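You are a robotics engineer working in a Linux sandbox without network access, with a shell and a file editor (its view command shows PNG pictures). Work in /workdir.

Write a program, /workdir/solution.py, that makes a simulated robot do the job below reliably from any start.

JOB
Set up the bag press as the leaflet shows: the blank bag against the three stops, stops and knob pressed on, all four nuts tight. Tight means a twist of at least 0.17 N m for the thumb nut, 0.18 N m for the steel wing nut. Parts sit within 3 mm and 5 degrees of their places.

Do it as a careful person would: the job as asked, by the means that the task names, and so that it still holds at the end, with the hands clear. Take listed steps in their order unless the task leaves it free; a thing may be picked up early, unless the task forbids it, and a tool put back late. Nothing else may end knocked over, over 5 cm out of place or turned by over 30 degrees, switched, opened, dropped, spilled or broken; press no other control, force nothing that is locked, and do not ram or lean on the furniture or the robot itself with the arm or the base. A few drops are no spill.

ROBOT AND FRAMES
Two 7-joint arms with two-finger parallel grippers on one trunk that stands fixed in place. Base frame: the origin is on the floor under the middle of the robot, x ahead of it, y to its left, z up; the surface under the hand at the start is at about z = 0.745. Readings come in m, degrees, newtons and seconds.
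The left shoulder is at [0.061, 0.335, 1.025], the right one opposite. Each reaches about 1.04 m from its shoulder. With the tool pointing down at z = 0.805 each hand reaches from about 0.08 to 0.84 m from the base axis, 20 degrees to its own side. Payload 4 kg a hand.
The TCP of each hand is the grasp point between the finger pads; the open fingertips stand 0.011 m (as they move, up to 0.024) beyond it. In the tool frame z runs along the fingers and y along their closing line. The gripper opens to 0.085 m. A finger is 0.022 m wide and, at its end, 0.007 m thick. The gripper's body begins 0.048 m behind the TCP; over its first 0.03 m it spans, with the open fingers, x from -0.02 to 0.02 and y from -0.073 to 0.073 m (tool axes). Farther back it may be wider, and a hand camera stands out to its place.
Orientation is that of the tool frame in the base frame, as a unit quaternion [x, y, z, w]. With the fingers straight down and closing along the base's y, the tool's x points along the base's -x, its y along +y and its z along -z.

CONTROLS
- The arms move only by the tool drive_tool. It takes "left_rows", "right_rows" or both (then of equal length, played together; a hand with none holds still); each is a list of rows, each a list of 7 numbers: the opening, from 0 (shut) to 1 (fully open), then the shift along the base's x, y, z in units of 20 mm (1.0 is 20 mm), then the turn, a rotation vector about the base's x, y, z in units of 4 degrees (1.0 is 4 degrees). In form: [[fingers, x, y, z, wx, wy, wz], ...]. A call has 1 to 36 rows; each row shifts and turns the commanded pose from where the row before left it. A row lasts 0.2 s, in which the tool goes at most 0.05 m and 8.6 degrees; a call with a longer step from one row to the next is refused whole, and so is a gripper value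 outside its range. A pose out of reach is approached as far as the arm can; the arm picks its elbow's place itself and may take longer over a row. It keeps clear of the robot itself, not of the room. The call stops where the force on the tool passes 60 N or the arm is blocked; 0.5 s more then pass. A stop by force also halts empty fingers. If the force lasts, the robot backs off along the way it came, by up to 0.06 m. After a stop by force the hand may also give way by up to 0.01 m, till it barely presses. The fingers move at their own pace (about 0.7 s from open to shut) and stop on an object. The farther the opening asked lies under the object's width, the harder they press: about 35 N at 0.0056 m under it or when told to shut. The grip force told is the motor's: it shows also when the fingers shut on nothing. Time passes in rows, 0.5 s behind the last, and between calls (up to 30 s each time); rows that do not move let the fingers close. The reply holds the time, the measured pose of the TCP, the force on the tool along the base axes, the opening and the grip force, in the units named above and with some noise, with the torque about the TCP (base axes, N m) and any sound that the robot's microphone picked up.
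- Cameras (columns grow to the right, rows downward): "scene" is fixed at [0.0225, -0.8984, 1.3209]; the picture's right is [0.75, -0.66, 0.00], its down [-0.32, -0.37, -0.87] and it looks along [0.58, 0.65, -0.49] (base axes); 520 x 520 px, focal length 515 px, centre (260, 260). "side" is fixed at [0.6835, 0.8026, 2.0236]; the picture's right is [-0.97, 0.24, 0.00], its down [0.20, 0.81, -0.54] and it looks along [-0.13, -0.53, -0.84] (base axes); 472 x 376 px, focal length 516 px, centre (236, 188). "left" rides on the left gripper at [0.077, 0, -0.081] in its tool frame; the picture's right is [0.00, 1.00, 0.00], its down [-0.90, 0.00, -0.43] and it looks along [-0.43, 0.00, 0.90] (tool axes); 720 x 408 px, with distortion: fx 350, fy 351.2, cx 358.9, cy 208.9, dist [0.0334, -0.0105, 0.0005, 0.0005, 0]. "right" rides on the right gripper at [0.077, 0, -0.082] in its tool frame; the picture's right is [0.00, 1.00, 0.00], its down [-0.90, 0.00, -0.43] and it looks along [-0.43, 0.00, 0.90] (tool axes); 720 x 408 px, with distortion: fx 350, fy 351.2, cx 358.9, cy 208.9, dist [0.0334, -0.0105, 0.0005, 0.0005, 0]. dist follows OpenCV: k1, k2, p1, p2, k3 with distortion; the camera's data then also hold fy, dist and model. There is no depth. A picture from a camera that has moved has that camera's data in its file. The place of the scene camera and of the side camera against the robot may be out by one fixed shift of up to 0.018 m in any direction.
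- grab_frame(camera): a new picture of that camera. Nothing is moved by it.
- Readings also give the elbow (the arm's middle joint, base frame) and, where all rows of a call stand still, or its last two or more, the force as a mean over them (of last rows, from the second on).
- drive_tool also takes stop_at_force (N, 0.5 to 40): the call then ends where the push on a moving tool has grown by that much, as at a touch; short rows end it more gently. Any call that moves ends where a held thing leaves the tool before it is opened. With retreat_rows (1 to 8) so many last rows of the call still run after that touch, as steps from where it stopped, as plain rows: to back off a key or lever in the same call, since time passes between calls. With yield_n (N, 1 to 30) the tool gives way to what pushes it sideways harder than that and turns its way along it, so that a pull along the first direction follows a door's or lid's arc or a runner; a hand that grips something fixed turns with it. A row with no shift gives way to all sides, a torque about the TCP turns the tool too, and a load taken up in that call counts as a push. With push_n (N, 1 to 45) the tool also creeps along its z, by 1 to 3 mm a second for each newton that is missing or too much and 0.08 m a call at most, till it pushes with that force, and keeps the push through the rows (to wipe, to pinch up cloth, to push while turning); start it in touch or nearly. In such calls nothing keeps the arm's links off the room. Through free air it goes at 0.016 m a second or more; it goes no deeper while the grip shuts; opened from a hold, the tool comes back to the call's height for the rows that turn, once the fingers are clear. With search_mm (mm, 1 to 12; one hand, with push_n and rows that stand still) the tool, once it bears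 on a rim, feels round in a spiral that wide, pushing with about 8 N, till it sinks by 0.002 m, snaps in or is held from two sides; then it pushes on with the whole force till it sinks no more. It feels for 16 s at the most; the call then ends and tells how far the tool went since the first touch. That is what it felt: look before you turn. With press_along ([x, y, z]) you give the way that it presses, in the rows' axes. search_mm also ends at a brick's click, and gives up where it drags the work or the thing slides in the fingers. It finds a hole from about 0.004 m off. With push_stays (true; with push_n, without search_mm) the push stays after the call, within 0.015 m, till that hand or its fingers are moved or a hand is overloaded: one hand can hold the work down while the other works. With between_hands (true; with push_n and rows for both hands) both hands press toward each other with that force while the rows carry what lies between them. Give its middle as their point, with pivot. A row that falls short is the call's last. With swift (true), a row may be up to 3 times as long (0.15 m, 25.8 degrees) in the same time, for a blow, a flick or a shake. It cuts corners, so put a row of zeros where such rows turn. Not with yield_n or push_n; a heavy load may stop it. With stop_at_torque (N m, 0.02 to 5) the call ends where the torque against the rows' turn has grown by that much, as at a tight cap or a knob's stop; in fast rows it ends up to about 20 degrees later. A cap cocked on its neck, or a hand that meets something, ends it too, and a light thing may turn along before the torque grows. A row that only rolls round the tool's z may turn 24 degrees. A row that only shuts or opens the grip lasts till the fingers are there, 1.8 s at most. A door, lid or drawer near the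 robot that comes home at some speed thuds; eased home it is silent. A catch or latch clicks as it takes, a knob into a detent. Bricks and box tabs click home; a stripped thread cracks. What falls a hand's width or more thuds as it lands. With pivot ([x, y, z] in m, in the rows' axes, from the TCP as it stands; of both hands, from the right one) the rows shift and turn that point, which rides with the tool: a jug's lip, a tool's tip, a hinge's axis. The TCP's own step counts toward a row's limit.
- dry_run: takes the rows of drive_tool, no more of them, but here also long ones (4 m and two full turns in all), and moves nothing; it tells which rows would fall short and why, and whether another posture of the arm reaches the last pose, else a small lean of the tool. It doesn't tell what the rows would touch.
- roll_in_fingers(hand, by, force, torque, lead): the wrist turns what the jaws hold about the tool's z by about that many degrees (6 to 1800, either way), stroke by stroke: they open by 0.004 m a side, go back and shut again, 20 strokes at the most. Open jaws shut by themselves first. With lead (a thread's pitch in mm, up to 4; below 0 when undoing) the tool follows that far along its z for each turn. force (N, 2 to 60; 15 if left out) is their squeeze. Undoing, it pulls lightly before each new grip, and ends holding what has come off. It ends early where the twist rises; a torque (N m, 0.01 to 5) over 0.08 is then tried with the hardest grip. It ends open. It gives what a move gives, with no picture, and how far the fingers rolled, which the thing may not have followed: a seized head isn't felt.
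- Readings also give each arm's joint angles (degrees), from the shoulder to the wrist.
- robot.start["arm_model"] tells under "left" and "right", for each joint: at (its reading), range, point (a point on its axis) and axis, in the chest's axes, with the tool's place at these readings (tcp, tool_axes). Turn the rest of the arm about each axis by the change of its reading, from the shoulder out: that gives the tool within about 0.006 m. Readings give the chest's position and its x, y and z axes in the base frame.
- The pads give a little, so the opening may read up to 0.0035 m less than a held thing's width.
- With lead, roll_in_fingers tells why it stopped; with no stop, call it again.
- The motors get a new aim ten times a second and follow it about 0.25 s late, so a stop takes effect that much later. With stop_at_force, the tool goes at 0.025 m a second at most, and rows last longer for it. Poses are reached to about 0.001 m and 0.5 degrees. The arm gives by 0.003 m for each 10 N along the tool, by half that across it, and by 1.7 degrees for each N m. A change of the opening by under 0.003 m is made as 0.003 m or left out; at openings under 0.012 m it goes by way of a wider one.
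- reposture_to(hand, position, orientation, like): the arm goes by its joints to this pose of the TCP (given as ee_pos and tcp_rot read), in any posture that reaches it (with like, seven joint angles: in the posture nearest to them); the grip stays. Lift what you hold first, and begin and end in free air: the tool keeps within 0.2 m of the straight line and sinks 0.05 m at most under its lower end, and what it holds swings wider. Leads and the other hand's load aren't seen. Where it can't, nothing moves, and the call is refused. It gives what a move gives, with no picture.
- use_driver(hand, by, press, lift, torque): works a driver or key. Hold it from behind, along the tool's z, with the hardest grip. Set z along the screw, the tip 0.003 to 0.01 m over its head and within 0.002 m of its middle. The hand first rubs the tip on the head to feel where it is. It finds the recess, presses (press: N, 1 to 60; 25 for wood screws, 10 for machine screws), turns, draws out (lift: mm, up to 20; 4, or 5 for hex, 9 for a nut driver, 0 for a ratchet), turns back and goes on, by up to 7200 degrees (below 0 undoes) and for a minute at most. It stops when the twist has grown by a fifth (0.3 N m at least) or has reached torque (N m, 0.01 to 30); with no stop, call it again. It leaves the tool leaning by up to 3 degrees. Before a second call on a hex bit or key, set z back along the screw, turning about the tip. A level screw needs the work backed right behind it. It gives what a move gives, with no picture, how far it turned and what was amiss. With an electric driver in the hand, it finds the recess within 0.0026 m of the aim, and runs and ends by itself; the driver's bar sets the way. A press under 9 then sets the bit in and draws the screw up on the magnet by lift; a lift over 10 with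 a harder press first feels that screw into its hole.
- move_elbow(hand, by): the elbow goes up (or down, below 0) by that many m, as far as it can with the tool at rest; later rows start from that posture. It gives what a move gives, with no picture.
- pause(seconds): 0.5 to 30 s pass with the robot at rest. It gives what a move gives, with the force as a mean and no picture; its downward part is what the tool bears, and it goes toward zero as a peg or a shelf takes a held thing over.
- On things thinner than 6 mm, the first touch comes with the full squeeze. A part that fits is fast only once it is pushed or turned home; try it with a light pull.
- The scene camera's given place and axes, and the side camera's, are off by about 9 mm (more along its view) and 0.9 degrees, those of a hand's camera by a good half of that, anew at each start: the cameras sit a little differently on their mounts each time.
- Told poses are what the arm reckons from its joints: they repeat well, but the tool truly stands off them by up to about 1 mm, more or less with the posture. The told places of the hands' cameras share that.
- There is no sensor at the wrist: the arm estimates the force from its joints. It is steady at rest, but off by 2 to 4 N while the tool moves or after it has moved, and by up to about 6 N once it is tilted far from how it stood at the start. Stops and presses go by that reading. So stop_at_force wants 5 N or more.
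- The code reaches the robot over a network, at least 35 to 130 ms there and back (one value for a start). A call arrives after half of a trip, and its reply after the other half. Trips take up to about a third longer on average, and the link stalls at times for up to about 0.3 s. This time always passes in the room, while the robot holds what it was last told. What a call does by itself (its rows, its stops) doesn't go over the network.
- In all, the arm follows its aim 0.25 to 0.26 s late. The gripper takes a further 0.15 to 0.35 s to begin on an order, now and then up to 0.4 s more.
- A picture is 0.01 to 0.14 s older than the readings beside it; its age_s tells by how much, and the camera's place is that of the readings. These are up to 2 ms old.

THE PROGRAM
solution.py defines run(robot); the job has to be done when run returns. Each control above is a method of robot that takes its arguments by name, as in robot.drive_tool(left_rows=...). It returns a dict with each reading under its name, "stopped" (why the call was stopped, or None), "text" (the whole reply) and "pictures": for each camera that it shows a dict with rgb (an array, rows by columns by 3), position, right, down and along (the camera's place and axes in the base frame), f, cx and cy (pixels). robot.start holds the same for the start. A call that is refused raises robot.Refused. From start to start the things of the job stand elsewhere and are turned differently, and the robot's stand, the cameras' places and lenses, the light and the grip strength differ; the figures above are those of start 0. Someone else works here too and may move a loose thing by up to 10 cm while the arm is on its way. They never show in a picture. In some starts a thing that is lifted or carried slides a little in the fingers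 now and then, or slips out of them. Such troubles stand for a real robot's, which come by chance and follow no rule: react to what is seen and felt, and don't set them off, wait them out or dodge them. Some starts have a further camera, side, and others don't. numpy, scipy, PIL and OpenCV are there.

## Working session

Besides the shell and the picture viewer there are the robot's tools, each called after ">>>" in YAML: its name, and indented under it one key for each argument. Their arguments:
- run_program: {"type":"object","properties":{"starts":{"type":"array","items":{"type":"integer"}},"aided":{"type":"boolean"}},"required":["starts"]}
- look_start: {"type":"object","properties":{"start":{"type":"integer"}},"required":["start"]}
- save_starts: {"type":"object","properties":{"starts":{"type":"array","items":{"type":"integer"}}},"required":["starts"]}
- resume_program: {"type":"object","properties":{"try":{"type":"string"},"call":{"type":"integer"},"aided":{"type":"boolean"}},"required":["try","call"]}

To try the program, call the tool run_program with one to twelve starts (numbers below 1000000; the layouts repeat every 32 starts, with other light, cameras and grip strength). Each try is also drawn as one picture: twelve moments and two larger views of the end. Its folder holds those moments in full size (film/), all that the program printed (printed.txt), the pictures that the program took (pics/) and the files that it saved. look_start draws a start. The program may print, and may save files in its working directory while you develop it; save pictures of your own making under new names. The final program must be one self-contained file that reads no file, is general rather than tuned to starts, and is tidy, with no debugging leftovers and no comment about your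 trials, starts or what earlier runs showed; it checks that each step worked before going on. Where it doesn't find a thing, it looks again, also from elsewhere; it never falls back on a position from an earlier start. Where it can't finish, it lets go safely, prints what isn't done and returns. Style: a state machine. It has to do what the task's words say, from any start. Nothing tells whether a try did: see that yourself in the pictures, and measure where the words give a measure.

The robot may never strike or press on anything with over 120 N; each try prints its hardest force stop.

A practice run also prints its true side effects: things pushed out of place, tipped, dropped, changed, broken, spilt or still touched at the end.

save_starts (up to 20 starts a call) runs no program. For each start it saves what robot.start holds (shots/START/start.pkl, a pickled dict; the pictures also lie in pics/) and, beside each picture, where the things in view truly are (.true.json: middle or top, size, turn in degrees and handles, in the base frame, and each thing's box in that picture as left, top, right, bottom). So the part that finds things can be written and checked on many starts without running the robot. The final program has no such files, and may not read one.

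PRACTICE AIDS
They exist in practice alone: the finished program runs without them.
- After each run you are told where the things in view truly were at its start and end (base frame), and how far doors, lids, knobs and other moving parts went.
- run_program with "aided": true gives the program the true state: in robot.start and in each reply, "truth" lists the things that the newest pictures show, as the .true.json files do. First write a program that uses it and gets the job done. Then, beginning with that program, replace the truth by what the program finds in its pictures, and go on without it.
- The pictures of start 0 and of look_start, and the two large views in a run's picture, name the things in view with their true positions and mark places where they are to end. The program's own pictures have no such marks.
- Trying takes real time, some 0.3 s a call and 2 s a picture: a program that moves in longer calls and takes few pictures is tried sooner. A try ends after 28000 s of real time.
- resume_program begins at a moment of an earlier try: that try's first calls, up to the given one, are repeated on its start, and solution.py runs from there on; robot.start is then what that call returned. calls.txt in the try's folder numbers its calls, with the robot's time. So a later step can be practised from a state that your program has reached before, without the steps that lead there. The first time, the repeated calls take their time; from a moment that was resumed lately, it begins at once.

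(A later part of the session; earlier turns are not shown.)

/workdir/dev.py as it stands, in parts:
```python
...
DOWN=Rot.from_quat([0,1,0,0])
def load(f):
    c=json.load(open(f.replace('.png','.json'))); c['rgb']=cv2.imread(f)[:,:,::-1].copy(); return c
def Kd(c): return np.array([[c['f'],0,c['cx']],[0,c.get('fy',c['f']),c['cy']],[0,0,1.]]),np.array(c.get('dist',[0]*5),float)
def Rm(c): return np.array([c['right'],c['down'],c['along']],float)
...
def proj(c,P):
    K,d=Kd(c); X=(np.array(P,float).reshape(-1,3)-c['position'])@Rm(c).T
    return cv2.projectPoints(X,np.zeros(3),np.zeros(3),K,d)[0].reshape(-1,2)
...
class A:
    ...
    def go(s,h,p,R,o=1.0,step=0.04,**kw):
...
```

View /workdir/tmp/a.png

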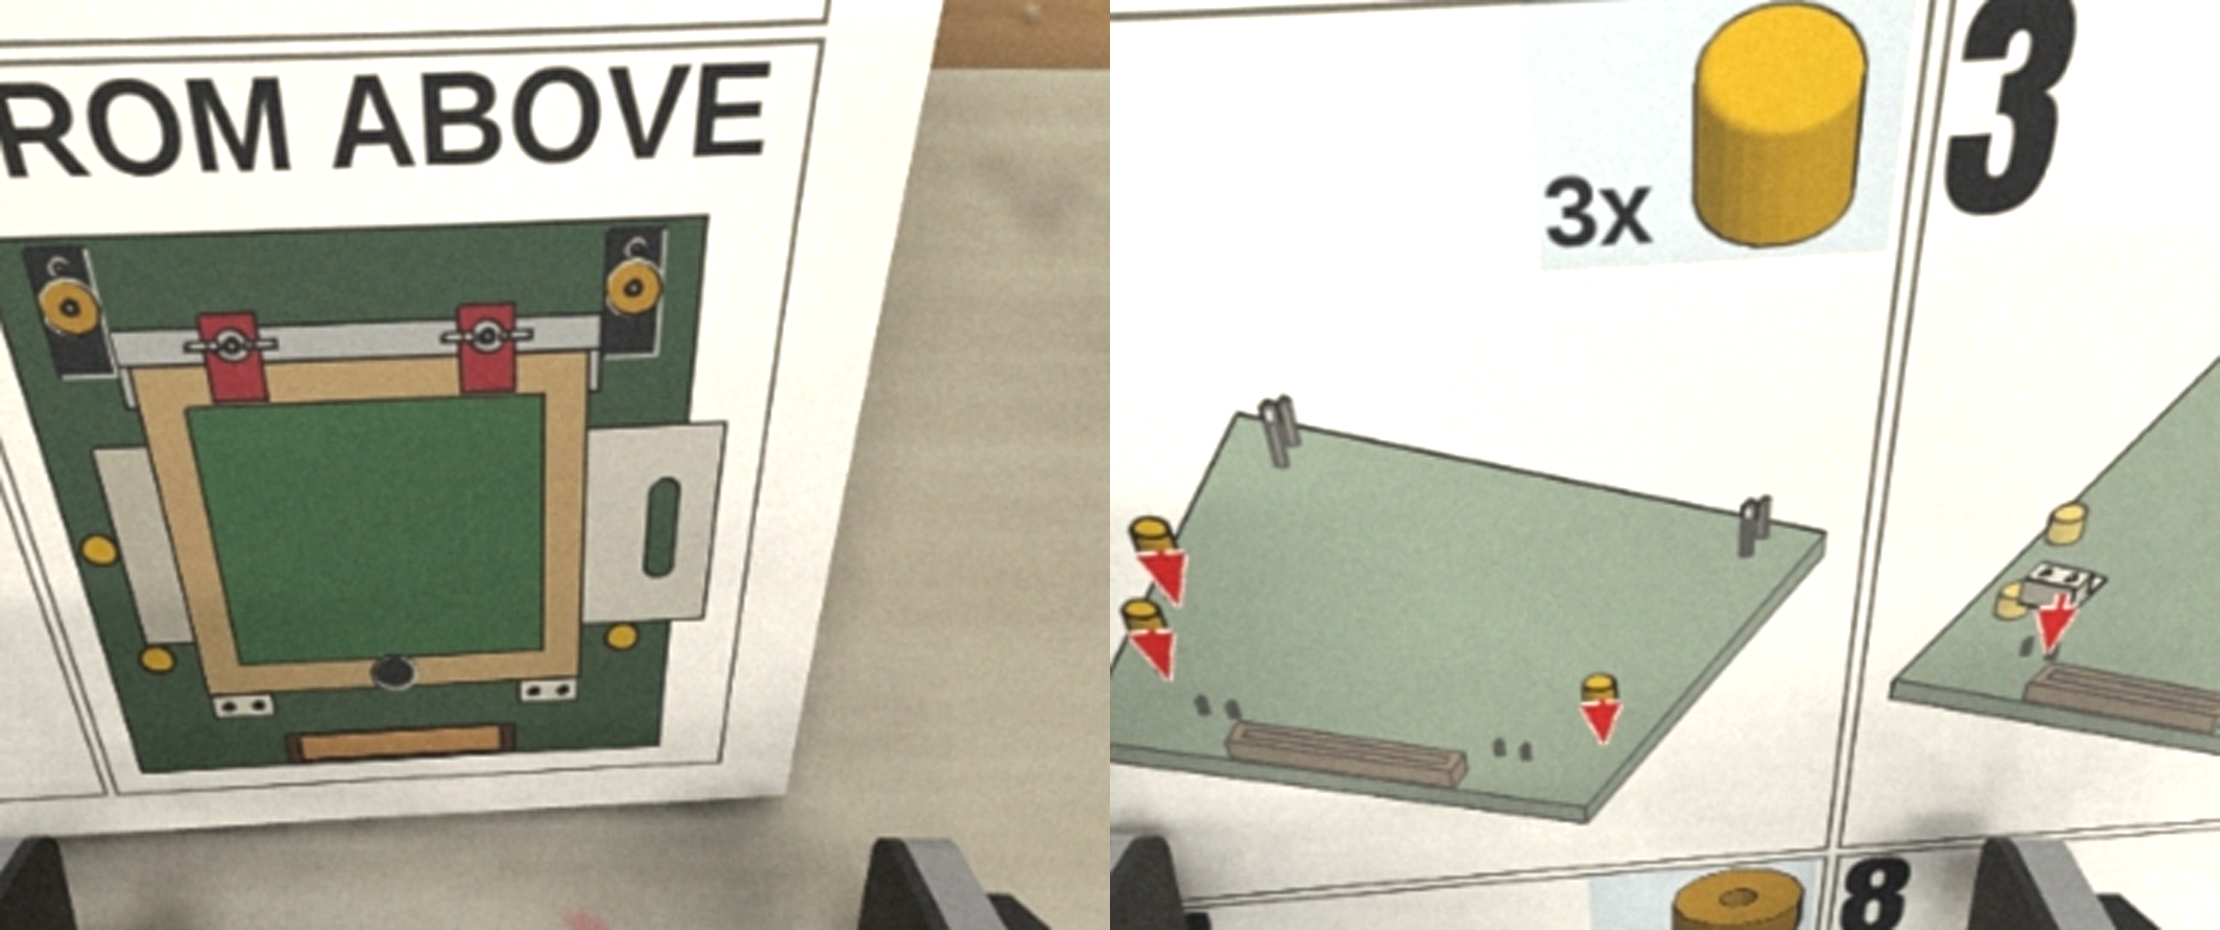

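```bash
cd /workdir; cat >> dev.py <<'E'
def yawR(yaw,tilt=0):
    return Rot.from_euler('z',yaw,degrees=True)*Rot.from_euler('y',tilt,degrees=True)*DOWN
def view(a,h,T,yaw,tilt,d,row=-5):
    R=yawR(yaw,tilt); ang=np.radians(25.5+row)
    dirv=R.apply([-np.sin(ang),0,np.cos(ang)])
    cam=np.array(T)-dirv*d; p=cam-R.apply([0.077,0,-0.081])
    a.go(h,p,R); a.r.grab_frame(camera=h)
E
cat > solution.py <<'E'
import sys,time; sys.path.insert(0,'/workdir')
from dev import *
def run(robot):
    t=time.time()
    a=A(robot)
    a.go('left',[0.45,0.35,1.05],DOWN)
    for y in (0,-60,-120,-180,-240,-180,-120,-60,0):
        a.go('right',[0.56,-0.30,0.95],yawR(y))
        robot.grab_frame(camera='right')
    for T in ([0.60,-0.26,0.76],[0.69,-0.33,0.76],[0.62,-0.42,0.76],[0.52,-0.48,0.76],[0.51,-0.35,0.76],[0.50,-0.17,0.77],[0.70,-0.19,0.78],[0.70,0.04,0.78],[0.52,0.03,0.77],[0.46,-0.07,0.77]):
        for yaw,tilt in ((0,15),(0,-25),(-70,-20)):
            view(a,'right',T,yaw,tilt,0.185)
    a.go('right',[0.45,-0.35,1.05],DOWN)
    for y in (0,-60,-120,-180,-240,-180,-120,-60,0):
        a.go('left',[0.54,0.25,0.98],yawR(y))
        robot.grab_frame(camera='left')
    for T in ([0.69,0.19,0.78],[0.69,0.37,0.78],[0.60,0.38,0.78]):
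        for yaw,tilt in ((0,15),(0,-25),(-70,-20)):
            view(a,'left',T,yaw,tilt,0.24)
    print('real',time.time()-t)
E
```

```text
(no output)
```

>>> run_program:
  starts: [0]

```text
start 0: the program ran to its end; ended at 129 s after 116 calls; force stops 0; side effects: none; picture: runs/005_start0/film.png
truly, at the start (base frame, m): screen rest middle [0.611, -0.254, 0.765], turned 60.0 degrees; screen rest middle [0.49, -0.466, 0.765], turned -176.0 degrees; hinge block middle [0.827, -0.33, 0.764], turned 106.0 degrees; hinge block middle [0.693, -0.301, 0.764], turned 83.0 degrees; hinge bar middle [0.688, 0.282, 0.776], turned -90.0 degrees; hinge keeper middle [0.814, -0.412, 0.758], turned 20.0 degrees; hinge keeper middle [0.66, -0.431, 0.758], turned -90.0 degrees; flat paper bag middle [0.754, 0.29, 0.815], turned -90.0 degrees; small printing screen middle [0.523, 0.371, 0.768], turned 98.0 degrees; clamp jaw middle [0.579, -0.382, 0.759], turned -90.0 degrees; clamp jaw middle [0.579, -0.444, 0.759], turned -90.0 degrees; small squeegee middle [0.729, -0.536, 0.759], turned -147.0 degrees; register stop middle [0.417, -0.273, 0.763], turned -64.0 degrees; register stop middle [0.42, -0.334, 0.763], turned 60.0 degrees; register stop middle [0.5, -0.412, 0.763], turned -141.0 degrees; thumb nut middle [0.517, -0.245, 0.762], turned -90.0 degrees
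truly, at the end (base frame, m): screen rest middle [0.611, -0.254, 0.765], turned 60.0 degrees; screen rest middle [0.49, -0.466, 0.765], turned -176.0 degrees; hinge block middle [0.827, -0.33, 0.764], turned 106.0 degrees; hinge block middle [0.693, -0.301, 0.764], turned 83.0 degrees; hinge bar middle [0.688, 0.282, 0.776], turned -90.0 degrees; hinge keeper middle [0.814, -0.412, 0.758], turned 20.0 degrees; hinge keeper middle [0.66, -0.431, 0.758], turned -90.0 degrees; flat paper bag middle [0.754, 0.29, 0.815], turned -90.0 degrees; small printing screen middle [0.523, 0.371, 0.768], turned 98.0 degrees; clamp jaw middle [0.579, -0.382, 0.759], turned -90.0 degrees; clamp jaw middle [0.579, -0.444, 0.759], turned -90.0 degrees; small squeegee middle [0.729, -0.536, 0.759], turned -147.0 degrees; register stop middle [0.417, -0.273, 0.763], turned -64.0 degrees; register stop middle [0.42, -0.334, 0.763], turned 60.0 degrees; register stop middle [0.5, -0.412, 0.763], turned -141.0 degrees; thumb nut middle [0.517, -0.245, 0.762], turned -90.0 degrees
852 [14.2, 58.7, -65.3, 86.3, 62.9, 89.7, 21.1]
right [-0.0001  0.001   0.    ] [0.   0.11 0.  ] None [-0.2, -0.7, -0.8] 0.0852 [-46.5, 58.8, -113.9, 90.9, 56.0, 109.8, 122.7]
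left [-0.0002  0.0007  0.0003] [ 0.   -0.11  0.  ] None [0.6, -0.3, -0.8] 0.0852 [-9.5, 30.4, -30.4, 82.7, 15.7, 71.1, 157.6]
left [ 0.0003 -0.0012  0.0001] [ 0.23  0.4  -0.  ] None [0.7, -0.6, -0.2] 0.0852 [-23.6, 73.2, -113.5, 81.3, 75.3, 115.2, 175.4]
left [-0.0012 -0.001  -0.0005] [-0.06  0.1  58.66] None [0.9, 0.7, 0.4] 0.0852 [-23.0, 75.0, -116.3, 82.0, 77.1, 117.3, 175.6]
left [-0.0019 -0.0017 -0.0015] [  0.    -0.55 118.66] None [-0.1, 0.3, 0.2] 0.0852 [-22.9, 74.9, -116.1, 82.6, 77.2, 117.2, 175.2]
left [-0.0025 -0.0024 -0.0012] [ -0.51  -0.53 178.15] None [-0.6, 0.4, 0.2] 0.0852 [-22.9, 74.9, -116.1, 82.7, 77.2, 117.2, 175.5]
left [-0.0037 -0.002  -0.0011] [ -0.69  -0.41 117.74] None [0.3, 1.1, -0.4] 0.0852 [-23.3, 75.0, -116.4, 83.5, 77.1, 116.9, 175.6]
left [-0.0045 -0.0031 -0.0018] [-0.07 -0.59 57.84] None [1.4, 1.4, -0.9] 0.0852 [-23.1, 75.0, -116.2, 83.5, 77.0, 116.9, 175.3]
left [ 0.      0.0001 -0.0004] [ 0.11  0.2  -0.41] None [1.9, 0.1, -1.0] 0.0852 [-23.4, 74.2, -115.0, 81.6, 76.3, 116.4, 175.4]
left [-0.0002  0.0003  0.0004] [ 0.46 -0.23  0.46] None [0.4, -0.2, -1.0] 0.0852 [-28.2, 58.8, -92.8, 81.8, 59.7, 96.8, 123.4]
left [-0.0336  0.0108  0.0105] [-0.23 -2.94  0.03] None [1.0, -0.3, 0.2] 0.0852 [8.8, 73.9, -76.0, 5.6, 71.0, 116.4, 164.4]
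left [-0.0002 -0.0005  0.0001] [ 0.27 -0.07 -0.17] None [1.7, -0.2, 0.4] 0.0852 [-23.1, 60.9, -83.3, 97.8, 86.5, 73.3, 103.9]
left [-0.0134 -0.0148 -0.0022] [-0.88 -0.89 20.11] None [0.7, 0.9, -0.1] 0.0852 [-28.9, 85.2, -113.4, 82.1, 90.2, 92.8, 175.8]
left [-0.0135 -0.029  -0.0018] [-2.77 -6.93 -9.59] None [-0.6, 0.7, 0.9] 0.0852 [-9.9, 77.2, -105.3, 23.1, 96.1, 115.3, 175.4]
left [-0.0006 -0.0003  0.0003] [-0.14 -0.29  0.09] None [1.1, -0.1, 0.7] 0.0852 [-46.6, 76.3, -103.0, 102.3, 95.1, 85.7, 122.3]
left [-0.0238 -0.0249 -0.0026] [-1.63 -2.11 34.5 ] None [1.0, -0.1, 1.5] 0.0852 [-45.6, 89.3, -119.6, 86.5, 93.9, 97.0, 175.7]
left [ 0.0003  0.     -0.0001] [ 0.23  0.06 -0.03] None [-0.3, 0.5, -0.6] 0.0852 [-22.4, 71.3, -82.6, 43.0, 66.2, 112.8, 157.7]
left [-0.0004  0.     -0.0007] [-0.25 -0.18  0.06] None [1.6, -0.5, -0.1] 0.0852 [-58.1, 63.0, -96.2, 118.1, 86.0, 70.5, 114.9]
left [-0.0204 -0.0229 -0.0019] [-0.85 -2.   27.58] None [0.7, 0.9, 0.4] 0.0852 [-49.3, 96.1, -131.2, 100.5, 92.8, 109.9, 175.3]
real 98.88544917106628
```

```bash
cd /workdir; grep right runs/005_start0/printed.txt | head -12 | cut -c1-170; cat >> dev.py <<'E'
def montage(ims,cols,out,s=1.0):
    ims=[cv2.resize(i,None,fx=s,fy=s,interpolation=cv2.INTER_CUBIC if s>1 else cv2.INTER_AREA) for i in ims]
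    H=max(i.shape[0] for i in ims);W=max(i.shape[1] for i in ims)
    ims=[cv2.copyMakeBorder(i,0,H-i.shape[0],0,W-i.shape[1],cv2.BORDER_CONSTANT) for i in ims]
    while len(ims)%cols: ims.append(ims[0]*0)
    cv2.imwrite(out,np.vstack([np.hstack(ims[i:i+cols]) for i in range(0,len(ims),cols)]))
E
python3 - <<'E'
import sys; sys.path.insert(0,'/workdir')
from dev import *
fs=sorted(glob.glob('runs/005_start0/pics/*right.png'))[1:]
print(len(fs))
montage([cv2.imread(f)[30:300,180:540] for f in fs[9:24]],3,'tmp/a.png',1.5)
E
```

```text
right [ 0.      0.0008 -0.0006] [0.11 0.11 0.11] None [-0.2, 0.1, -0.7] 0.0852 [-31.2, 49.2, -70.4, 81.8, 46.1, 81.0, 140.5]
right [ 0.0006 -0.0004  0.0005] [-0.2   0.11 -0.26] None [-1.1, -0.8, -1.7] 0.0852 [-27.0, 42.4, -56.5, 81.7, 35.7, 75.0, 88.0]
right [-0.0008  0.0006  0.    ] [-0.06  0.1   0.1 ] None [0.5, 0.6, -0.9] 0.0852 [-20.9, 37.1, -42.2, 82.4, 25.5, 70.4, 36.0]
right [ 0.0001 -0.0008 -0.0004] [-0.11  0.23 -0.  ] None [-0.7, 0.4, -0.8] 0.0852 [-13.1, 33.6, -27.2, 82.5, 15.9, 67.9, -16.2]
right [0.0002 0.0003 0.0004] [ 0.04 -0.16 -0.26] None [0.6, -1.2, -0.9] 0.0852 [-3.6, 31.1, -11.1, 83.2, 6.2, 66.2, -68.7]
right [ 0.0002  0.0005 -0.0004] [-0.46 -0.11  0.34] None [-0.4, -0.3, -2.3] 0.0852 [-12.3, 33.3, -26.5, 82.8, 15.9, 67.5, -16.1]
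right [ 0.     -0.0008 -0.0006] [-0.21  0.14  0.26] None [0.7, 0.2, -1.4] 0.0852 [-20.9, 37.1, -42.0, 82.4, 25.5, 70.3, 36.4]
right [-0.0004  0.0001  0.0005] [ 0.06  0.1  -0.26] None [0.9, -0.3, -1.2] 0.0852 [-27.3, 42.5, -57.0, 82.0, 35.9, 74.8, 87.8]
right [ 0.0013  0.0001 -0.0006] [0.   0.11 0.  ] None [0.0, -0.4, 0.3] 0.0852 [-31.2, 49.3, -70.4, 81.6, 46.3, 81.1, 140.5]
right [-0.0006  0.0003 -0.0002] [-0.14  0.06 -0.21] None [-0.2, 0.3, -1.2] 0.0852 [-11.0, 69.7, -59.6, 47.6, 47.4, 96.6, 151.0]
right [-0.0004 -0.0001 -0.0006] [-0.05 -0.18  0.22] None [-0.1, 0.6, -2.5] 0.0852 [-24.8, 42.5, -52.7, 114.6, 82.1, 37.6, 98.5]
right [0.0008 0.     0.0006] [ 0.11 -0.2  -0.12] None [0.5, -0.2, -1.2] 0.0852 [-1.6, 49.6, -40.7, 84.6, 54.4, 69.6, 54.0]
39
```

View /workdir/tmp/a.png

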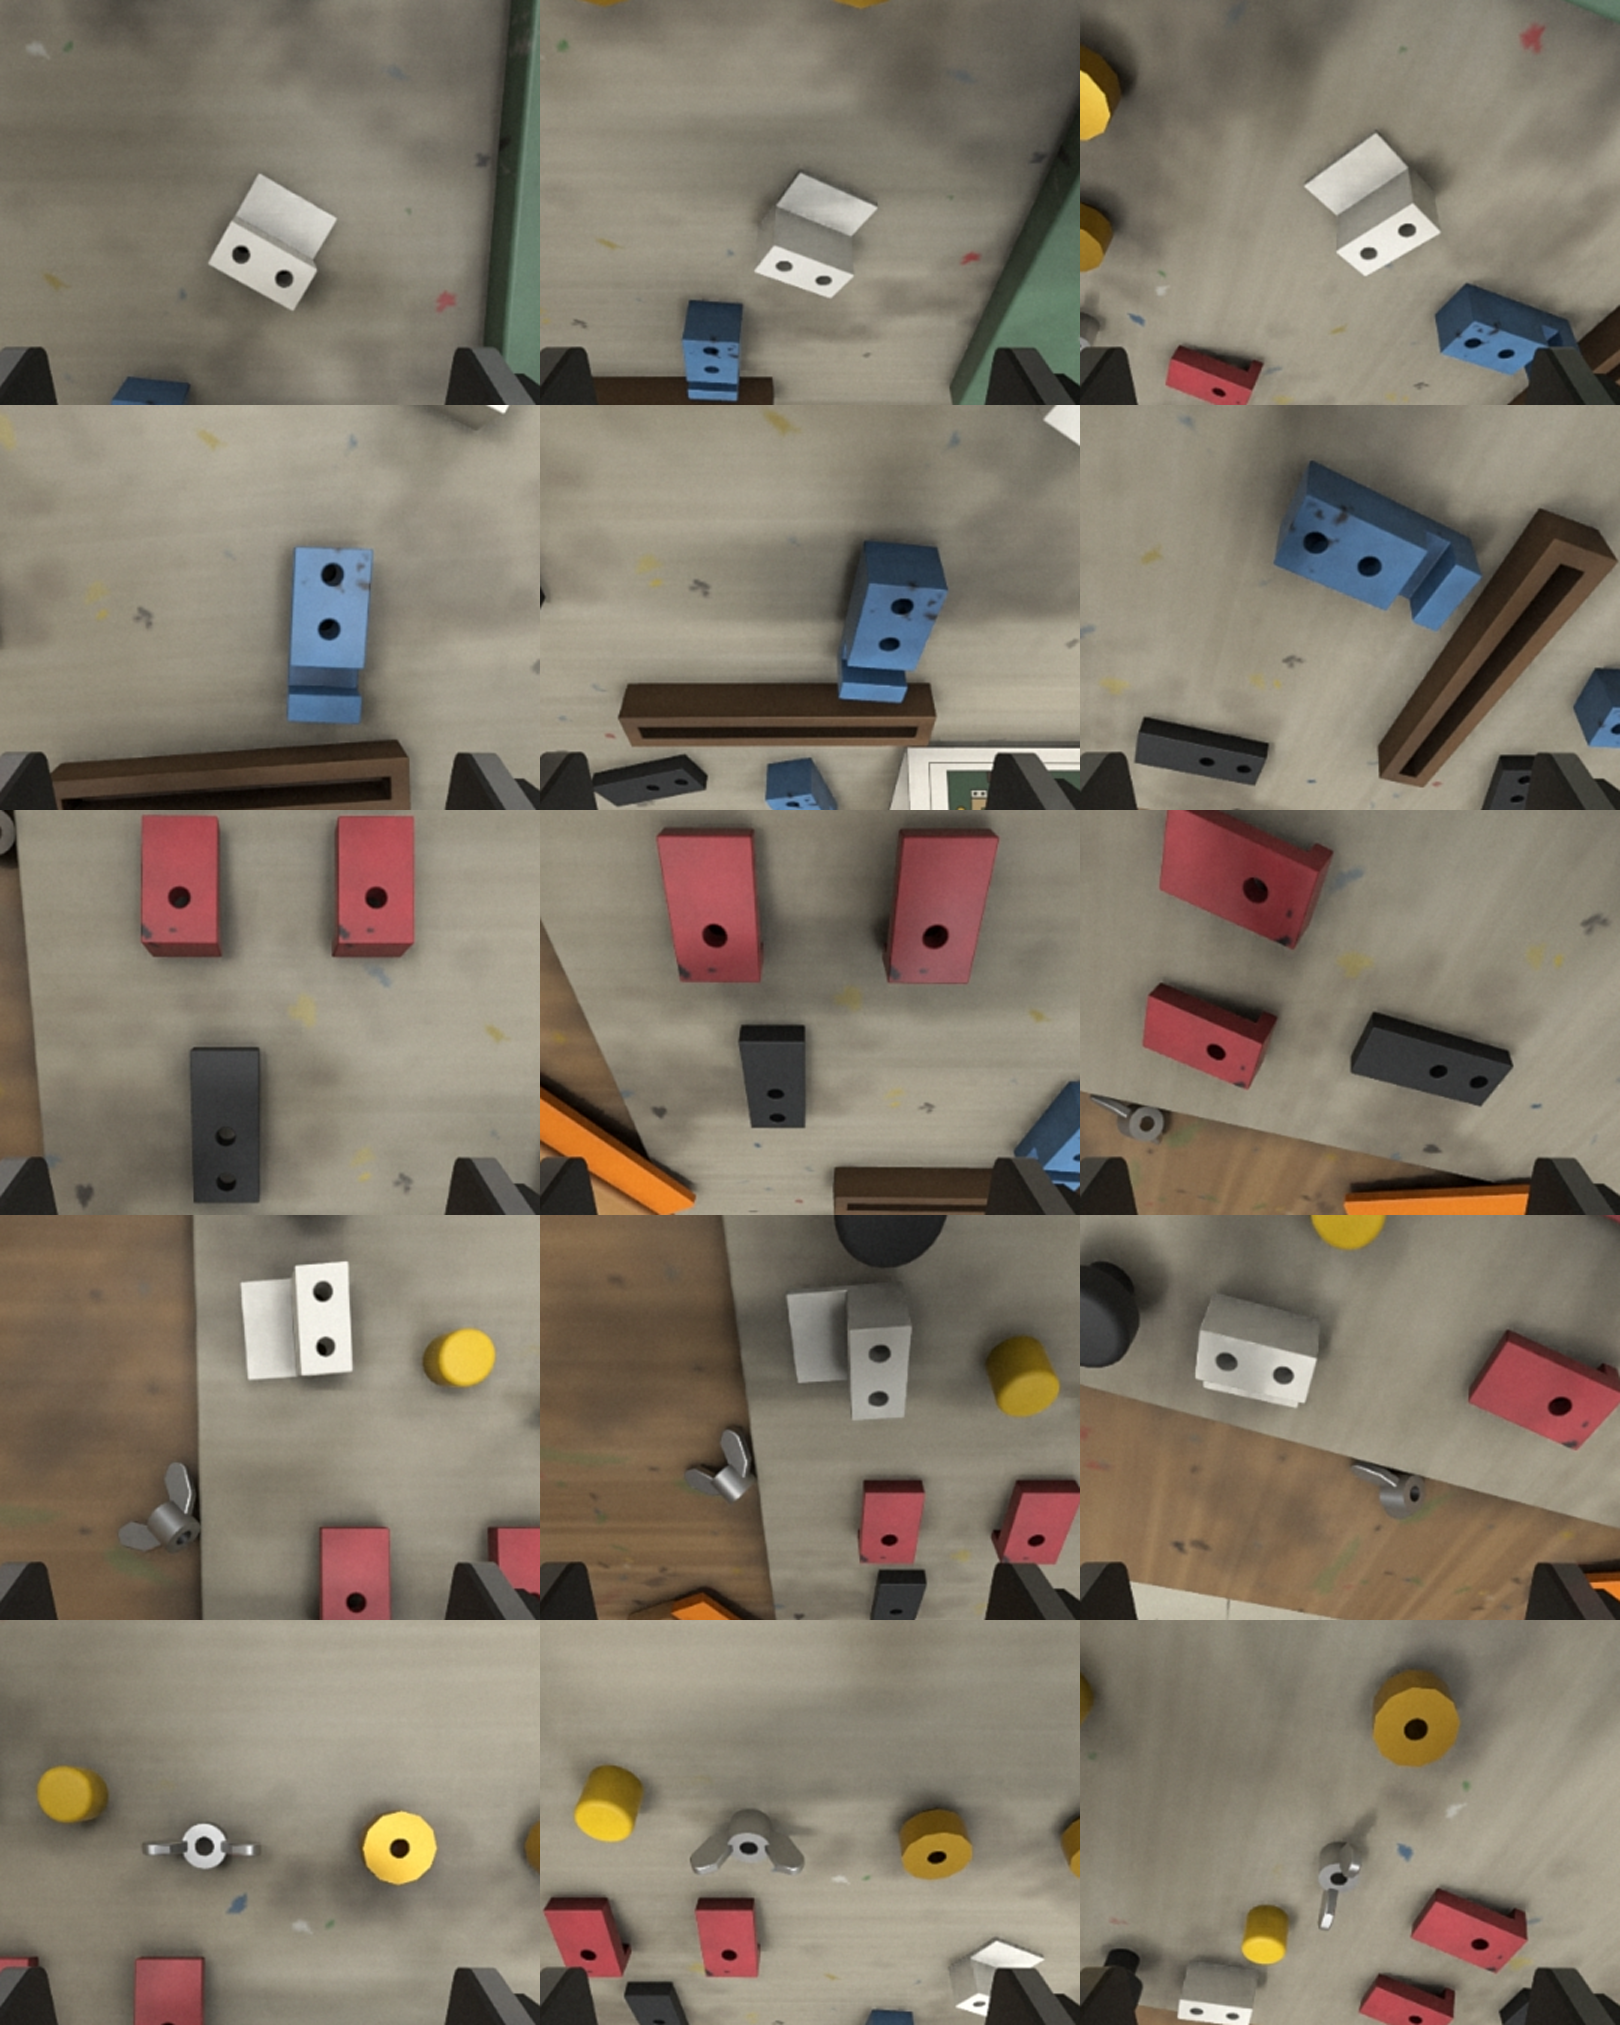

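```bash
cd /workdir; python3 - <<'E'
import sys; sys.path.insert(0,'/workdir')
from dev import *
fs=sorted(glob.glob('runs/005_start0/pics/*right.png'))[1:]
L=[cv2.imread(f)[30:300,180:540] for f in [fs[i] for i in (24,25,26,27,28,29,33,34,37)]]
fs=sorted(glob.glob('runs/005_start0/pics/*left.png'))[1:]
L+=[cv2.imread(f)[30:300,180:540] for f in [fs[i] for i in (9,10,11,14,16,17)]]
montage(L,3,'tmp/a.png',1.4)
E
```

```text
(no output)
```

View /workdir/tmp/a.png

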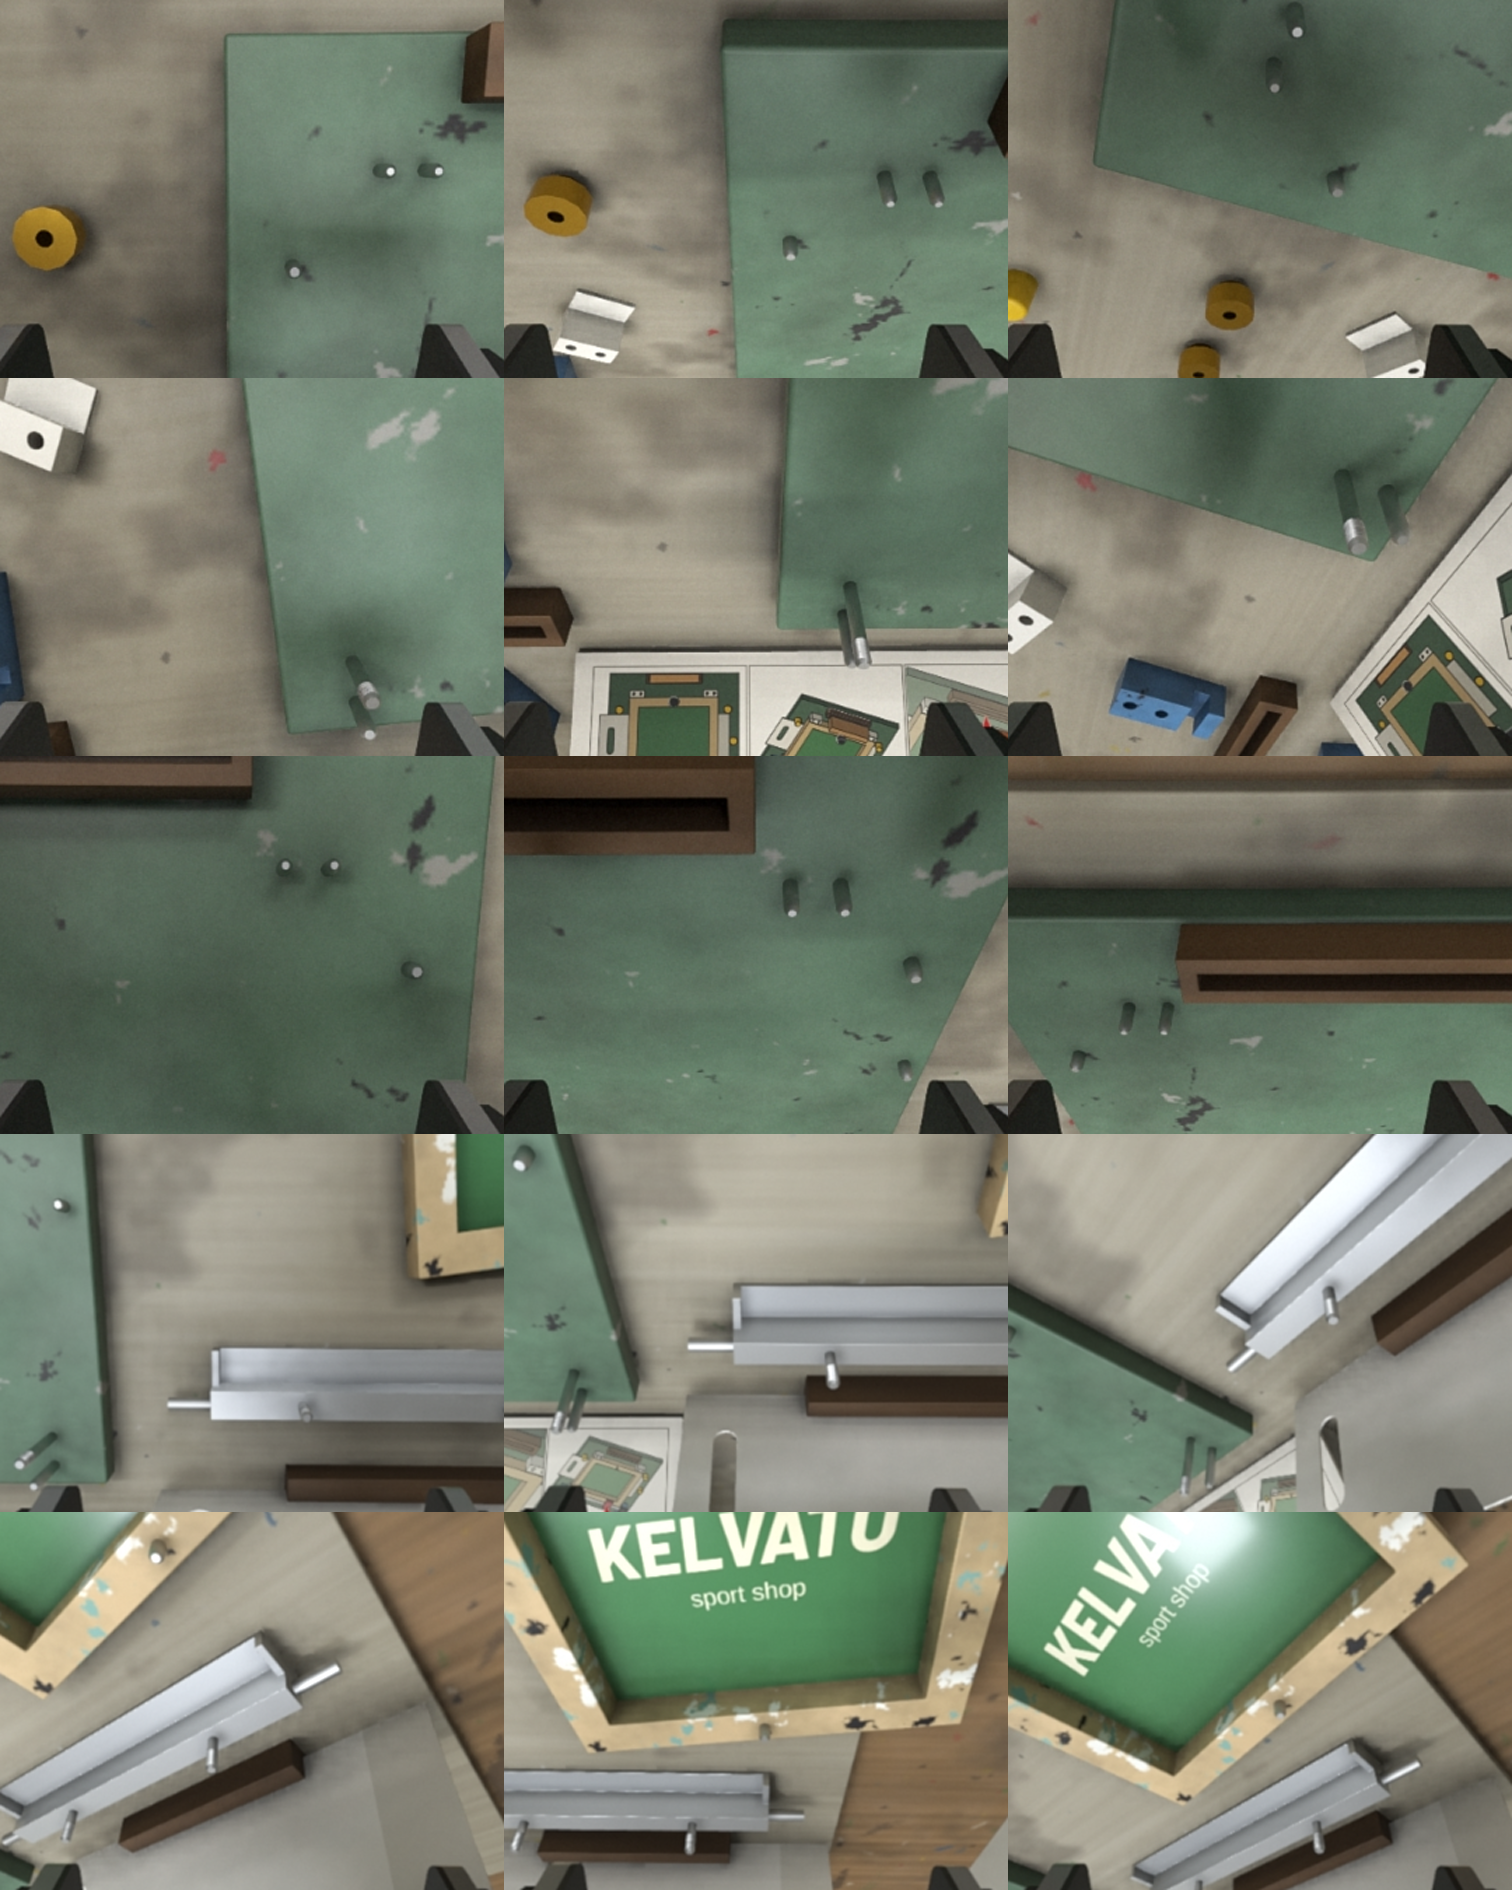

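```bash
cd /workdir
cat > tmp/ba.py <<'E'
import sys; sys.path.insert(0,'/workdir')
from dev import *
from scipy.optimize import least_squares
from scipy.sparse import lil_matrix
import pickle
hand=sys.argv[1]
fs=sorted(glob.glob(f'runs/005_start0/pics/*{hand}.png'))
C=[load(f) for f in fs]
res=0.0005
X0,X1,Y0,Y1=0.3,0.9,-0.65,0.55
gx,gy=np.meshgrid(np.arange(X0,X1,res),np.arange(Y0,Y1,res),indexing='ij')
sift=cv2.SIFT_create(contrastThreshold=0.008)
F=[]
for c in C:
    P=np.stack([gx,gy,gx*0+0.76],-1)[::4,::4]
    X=(P.reshape(-1,3)-c['position'])@Rm(c).T
    ok=(X[:,2]>0.03)&(np.abs(X[:,0]/X[:,2])<1.2)&(np.abs(X[:,1]/X[:,2])<0.8)
    n=X[:,:2]/X[:,2:]; r2=(n**2).sum(1); d=c['dist']
    nd=n*(1+d[0]*r2+d[1]*r2*r2)[:,None]+np.c_[2*d[2]*n[:,0]*n[:,1]+d[3]*(r2+2*n[:,0]**2),d[2]*(r2+2*n[:,1]**2)+2*d[3]*n[:,0]*n[:,1]]
    uv=nd*[c['f'],c['fy']]+[c['cx'],c['cy']]; uv[~ok]=-1e4
    uv=uv.reshape(*P.shape[:2],2).astype(np.float32)
    ii,jj=np.meshgrid(np.arange(gx.shape[0])/4,np.arange(gx.shape[1])/4,indexing='ij')
    uv=cv2.remap(uv,jj.astype(np.float32),ii.astype(np.float32),cv2.INTER_LINEAR,borderValue=(-1e4,-1e4))
    g=cv2.cvtColor(c['rgb'],cv2.COLOR_RGB2GRAY)
    o=cv2.remap(g,uv[...,0],uv[...,1],cv2.INTER_LINEAR)
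    m=((uv[...,0]>10)&(uv[...,0]<710)&(uv[...,1]>10)&(uv[...,1]<250)).astype(np.uint8)
    k,dsc=sift.detectAndCompute(o,m)
    k2=[(x,e) for x,e in zip(k,dsc) if 3<x.size<30]
    xy=np.array([x.pt for x,e in k2]); dsc=np.array([e for x,e in k2])
    W=np.c_[X0+xy[:,1]*res,Y0+xy[:,0]*res,np.full(len(xy),0.76)]
    F.append((W,dsc,proj(c,W)))
par={}
def find(a):
    while par.setdefault(a,a)!=a: a=par[a]
    return a
for i in range(len(C)):
    for j in range(i):
        d=np.linalg.norm(F[i][0][:,None]-F[j][0][None],axis=2)
        D=np.sqrt(np.maximum(0,(F[i][1]**2).sum(1)[:,None]+(F[j][1]**2).sum(1)[None]-2*F[i][1]@F[j][1].T))+1e4*(d>0.02)
        b=D.argmin(1); s=np.sort(D,1)
        for a in np.where((s[:,0]<170)&(s[:,0]<0.7*s[:,1]))[0]:
            par[find((i,a))]=find((j,b[a]))
T={}
for k in list(par): T.setdefault(find(k),[]).append(k)
T=[t for t in T.values() if len(t)>=3 and len(set(i for i,a in t))==len(t)]
print(len(T),sum(map(len,T)))
ci=np.array([i for t in T for i,a in t]); pi=np.array([n for n,t in enumerate(T) for _ in t])
K,dd=Kd(C[0]); uv=cv2.undistortPoints(np.array([F[i][2][a] for t in T for i,a in t]).reshape(-1,1,2),K,dd).reshape(-1,2)
P0=np.array([np.mean([F[i][0][a] for i,a in t],0) for t in T])
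Rs=np.array([Rot.from_matrix(Rm(c)).as_matrix() for c in C]); Ts=np.array([c['position'] for c in C]); N=len(C)
def fun(x,free):
    v=x[7:7+6*N].reshape(N,6)*free; P=x[7+6*N:].reshape(-1,3)
    X=np.einsum('nij,nj->ni',Rs[ci],P[pi]-Ts[ci]-v[ci,:3]); X=X-np.cross(v[ci,3:],X)
    X=Rot.from_rotvec(x[3:6]).inv().apply(X-x[:3])
    r=(X[:,:2]/X[:,2:]*(1+x[6])-uv)*350
    return np.r_[r.ravel(),(x[7:7+6*N].reshape(N,6)/np.array([5e-4]*3+[1e-3]*3)*0.3).ravel(),x[6]*1e5]
S=lil_matrix((2*len(ci)+6*N+1,7+6*N+3*len(T)),dtype=int)
for k in range(len(ci)):
    S[2*k:2*k+2,:7]=1; S[2*k:2*k+2,7+6*ci[k]:13+6*ci[k]]=1; S[2*k:2*k+2,7+6*N+3*pi[k]:10+6*N+3*pi[k]]=1
for k in range(6*N): S[2*len(ci)+k,7+k]=1
S[-1,6]=1
x=np.r_[np.zeros(7+6*N),P0.ravel()]
for free in (0,1):
    r=least_squares(fun,x,jac_sparsity=S,loss='cauchy',f_scale=0.6,x_scale='jac',args=(free,),max_nfev=60); x=r.x
    e=np.linalg.norm(r.fun[:2*len(ci)].reshape(-1,2),axis=1)
    print('t mm',x[:3]*1e3,'r deg',np.degrees(x[3:6]),x[6],'med',np.median(e))
    P=x[7+6*N:].reshape(-1,3); h,b=np.histogram(P[:,2],np.arange(0.738,0.785,0.001)); print(dict((round(float(a),3),int(n)) for a,n in zip(b,h) if n>5))
v=x[7:7+6*N].reshape(N,6)
np.set_printoptions(precision=2,suppress=True,linewidth=150)
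print(np.c_[v[:,:3]*1e3,np.degrees(v[:,3:])][:12]); print(v[:,:3].std(0)*1e3,np.degrees(v[:,3:].std(0)))
for i,c in enumerate(C):
    R=Rs[i].T@Rot.from_rotvec(v[i,3:]).as_matrix()
    c['position']=Ts[i]+v[i,:3]+R@x[:3]; R=R@Rot.from_rotvec(x[3:6]).as_matrix()
    c['right'],c['down'],c['along']=R.T
pickle.dump(C,open(f'tmp/ba_{hand}.pkl','wb'))
E
time python3 tmp/ba.py right; time python3 tmp/ba.py left
```

```text
484 2261
t mm [4.12689059e-13 8.17891703e-13 1.42245238e-12] r deg [-2.22902663e-13  5.52664289e-14  2.15295132e-13] 4.024518861338332e-18 med 8.839939704893515
{0.752: 9, 0.753: 8, 0.754: 7, 0.755: 7, 0.756: 19, 0.757: 25, 0.758: 36, 0.759: 118, 0.76: 142, 0.761: 30, 0.762: 40, 0.763: 18, 0.764: 7}
t mm [6.27888997e-05 1.59614460e-04 2.22692990e-04] r deg [-4.30757864e-05  8.05873939e-06  4.08219689e-05] 8.248307994554807e-10 med 8.663980837560333
{0.752: 10, 0.753: 8, 0.754: 7, 0.755: 7, 0.756: 20, 0.757: 28, 0.758: 36, 0.759: 114, 0.76: 142, 0.761: 30, 0.762: 41, 0.763: 18, 0.764: 6}
[[ 0.  0.  0. -0.  0.  0.]
 [ 0.  0.  0. -0.  0.  0.]
 [ 0. -0.  0. -0. -0.  0.]
 [-0. -0.  0. -0. -0.  0.]
 [-0. -0.  0. -0.  0. -0.]
 [-0.  0.  0. -0.  0.  0.]
 [-0. -0. -0. -0.  0. -0.]
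 [-0. -0.  0. -0.  0.  0.]
 [ 0. -0.  0. -0. -0.  0.]
 [ 0. -0.  0. -0. -0.  0.]
 [ 0. -0. -0. -0. -0.  0.]
 [ 0. -0. -0.  0. -0. -0.]]
[0. 0. 0.] [0. 0. 0.]
736 4095
t mm [ 6.74465441e-13 -6.45187227e-13 -1.13976756e-12] r deg [1.14619947e-13 9.13702735e-14 1.34130466e-13] -1.032103297190334e-17 med 2.0101015745706072
{0.756: 7, 0.757: 11, 0.758: 21, 0.759: 291, 0.76: 329, 0.761: 23, 0.762: 15, 0.763: 6}
t mm [-0.05205245 -0.03890564 -0.12119227] r deg [0.0056779  0.01536703 0.0303943 ] -1.8172607091179816e-07 med 0.7063061411455057
{0.756: 13, 0.757: 18, 0.758: 50, 0.759: 279, 0.76: 213, 0.761: 63, 0.762: 25, 0.763: 11, 0.764: 12, 0.765: 13}
[[ 0.05  0.19  0.55 -0.01  0.02  0.11]
 [ 0.1  -0.36 -0.13 -0.01 -0.02 -0.03]
 [-0.06 -0.09 -0.21 -0.   -0.01  0.05]
 [ 0.1   0.23  0.08  0.03  0.02 -0.  ]
 [ 0.1   0.09  0.    0.01  0.02  0.02]
 [ 0.06  0.07 -0.01  0.    0.01  0.04]
 [ 0.18  0.04 -0.05 -0.    0.03 -0.02]
 [ 0.11  0.1  -0.02  0.01  0.03  0.01]
 [ 0.11  0.12  0.2   0.    0.01  0.  ]
 [-0.17 -0.3  -0.18  0.03 -0.03 -0.01]
 [ 0.41 -0.27  0.48 -0.07 -0.05 -0.12]
 [-0.89 -0.54 -0.33  0.09 -0.09 -0.04]]
[0.29 0.37 0.63] [0.05 0.04 0.1 ]
real	0m27.974s
user	0m31.423s
sys	0m7.166s

real	0m14.263s
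user	0m15.369s
sys	0m3.756s
```

```bash
cd /workdir; python3 - <<'E'
s=open('tmp/ba.py').read()
a=s.index('S=lil_matrix'); b=s.index('v=x[7:7+6*N].reshape(N,6)\nnp.set')
new='''
import scipy.sparse as sp, scipy.sparse.linalg as sl
x=np.r_[np.zeros(7+6*N),P0.ravel()]; M=len(ci)
for free in (0,1):
  for sc in (10,10,5,3,2,1,0.7,0.5,0.5,0.5):
    r=fun(x,free); rows=[];cols=[];vals=[]
    def add(idx,col):
        d=np.zeros_like(x); d[idx]=1e-6; J=(fun(x+d,free)-r)[:2*M]/1e-6
        rows.append(np.arange(2*M)); cols.append(np.repeat(col,2)); vals.append(J)
    for k in range(7): add([k],np.full(M,k))
    for k in range(6): add(7+k+6*np.arange(N),7+k+6*ci)
    for k in range(3): add(7+6*N+k+3*np.arange(len(T)),7+6*N+k+3*pi)
    J=sp.csr_matrix((np.concatenate(vals),(np.concatenate(rows),np.concatenate(cols))),shape=(2*M,len(x)))
    e=np.linalg.norm(r[:2*M].reshape(-1,2),axis=1); w=np.repeat(1/(1+(e/sc)**2),2)
    pr=np.r_[np.zeros(6),FP,np.tile(0.3/np.array([5e-4]*3+[1e-3]*3),N),np.full(3*len(T),10)]**2
    xx=x-np.r_[np.zeros(7+6*N),P0.ravel()]
    x=x-sl.spsolve((J.T@sp.diags(w)@J+sp.diags(pr)).tocsc(),J.T@(w*r[:2*M])+pr*xx)
  print('t mm',x[:3]*1e3,'r deg',np.degrees(x[3:6]),x[6],'med',np.median(e))
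  P=x[7+6*N:].reshape(-1,3); h,b=np.histogram(P[:,2],np.arange(0.738,0.785,0.001)); print(dict((round(float(a),3),int(n)) for a,n in zip(b,h) if n>5))
'''
open('tmp/ba.py','w').write('import sys;FP=float(sys.argv[2])\n'+s[:a]+new+s[b:].replace('[:12]','[:9]'))
E
python3 tmp/ba.py right 1 | head -5;  python3 tmp/ba.py right 1e5; python3 tmp/ba.py left 1e5 | head -5
```

```text
484 2261
t mm [3.3255937  5.06146681 3.70802816] r deg [-0.23346648  0.1249747   0.02508646] -0.0032923511667336284 med 0.3671883981406493
{0.743: 10, 0.744: 15, 0.745: 6, 0.751: 12, 0.752: 30, 0.753: 99, 0.754: 15, 0.755: 8, 0.756: 8, 0.76: 6, 0.761: 7, 0.765: 8, 0.766: 6, 0.767: 8, 0.769: 14, 0.77: 30, 0.771: 122, 0.774: 22, 0.775: 6}
t mm [3.71597651 5.02559417 3.02304777] r deg [-0.20025988  0.05983192 -0.02027418] 0.0015896168719088718 med 0.19078433601682127
{0.743: 8, 0.744: 19, 0.751: 8, 0.752: 54, 0.753: 79, 0.754: 14, 0.755: 11, 0.759: 6, 0.761: 9, 0.764: 6, 0.767: 8, 0.768: 6, 0.769: 14, 0.77: 95, 0.771: 57, 0.773: 13, 0.774: 19}
484 2261
t mm [3.24705439 5.06334534 3.08454928] r deg [-0.22403566  0.13461179  0.03170583] -2.8027253571761737e-07 med 0.38261580296515446
{0.743: 10, 0.744: 15, 0.745: 6, 0.751: 10, 0.752: 35, 0.753: 94, 0.754: 15, 0.755: 9, 0.756: 6, 0.76: 6, 0.762: 7, 0.765: 8, 0.767: 9, 0.769: 16, 0.77: 42, 0.771: 108, 0.774: 23}
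t mm [3.71794798 5.12195243 3.27050264] r deg [-0.18683019  0.06159055 -0.02057156] 2.6037180069606042e-08 med 0.1894961123586302
{0.743: 8, 0.744: 19, 0.751: 8, 0.752: 45, 0.753: 87, 0.754: 15, 0.755: 11, 0.759: 6, 0.761: 9, 0.764: 6, 0.767: 8, 0.769: 14, 0.77: 55, 0.771: 98, 0.773: 9, 0.774: 23}
[[ 0.07  0.29  0.19 -0.03  0.01  0.01]
 [-0.2   0.56  0.52  0.04  0.03  0.01]
 [ 0.38  0.14 -0.17  0.   -0.    0.  ]
 [ 0.18  0.17 -0.18 -0.02  0.    0.03]
 [-0.16 -0.06  0.16  0.01 -0.01  0.01]
 [-0.24  0.03  0.19  0.01 -0.01  0.01]
 [ 0.08 -0.03  0.16  0.02 -0.01 -0.03]
 [ 0.14  0.08 -0.05 -0.    0.03 -0.03]
 [ 0.16 -0.06  0.12  0.01  0.   -0.02]]
[0.19 0.18 0.22] [0.02 0.03 0.02]
736 4095
t mm [-1.69583043 -2.47113632 -8.37215623] r deg [-0.34253306  0.36158344 -0.46925302] -6.109175682728869e-08 med 0.3072946739645392
{0.742: 6, 0.745: 15, 0.746: 19, 0.747: 10, 0.748: 6, 0.749: 6, 0.751: 10, 0.752: 12, 0.753: 6, 0.754: 13, 0.755: 53, 0.756: 96, 0.757: 49, 0.758: 8, 0.759: 11, 0.76: 8, 0.761: 10, 0.762: 12, 0.763: 12, 0.766: 11, 0.767: 7, 0.768: 8, 0.771: 6, 0.772: 10, 0.773: 51, 0.774: 32, 0.775: 131, 0.776: 46}
t mm [-1.77890942 -3.22319824 -7.36690214] r deg [-0.42609072  0.35017112 -0.42189892] 8.172364986766663e-09 med 0.17640841523225045
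{0.745: 24, 0.746: 10, 0.752: 8, 0.753: 7, 0.754: 69, 0.755: 112, 0.756: 20, 0.757: 9, 0.759: 6, 0.76: 6, 0.762: 10, 0.764: 7, 0.765: 6, 0.766: 10, 0.767: 6, 0.768: 7, 0.769: 8, 0.77: 8, 0.771: 13, 0.772: 61, 0.773: 18, 0.774: 162, 0.775: 28, 0.776: 8}
```

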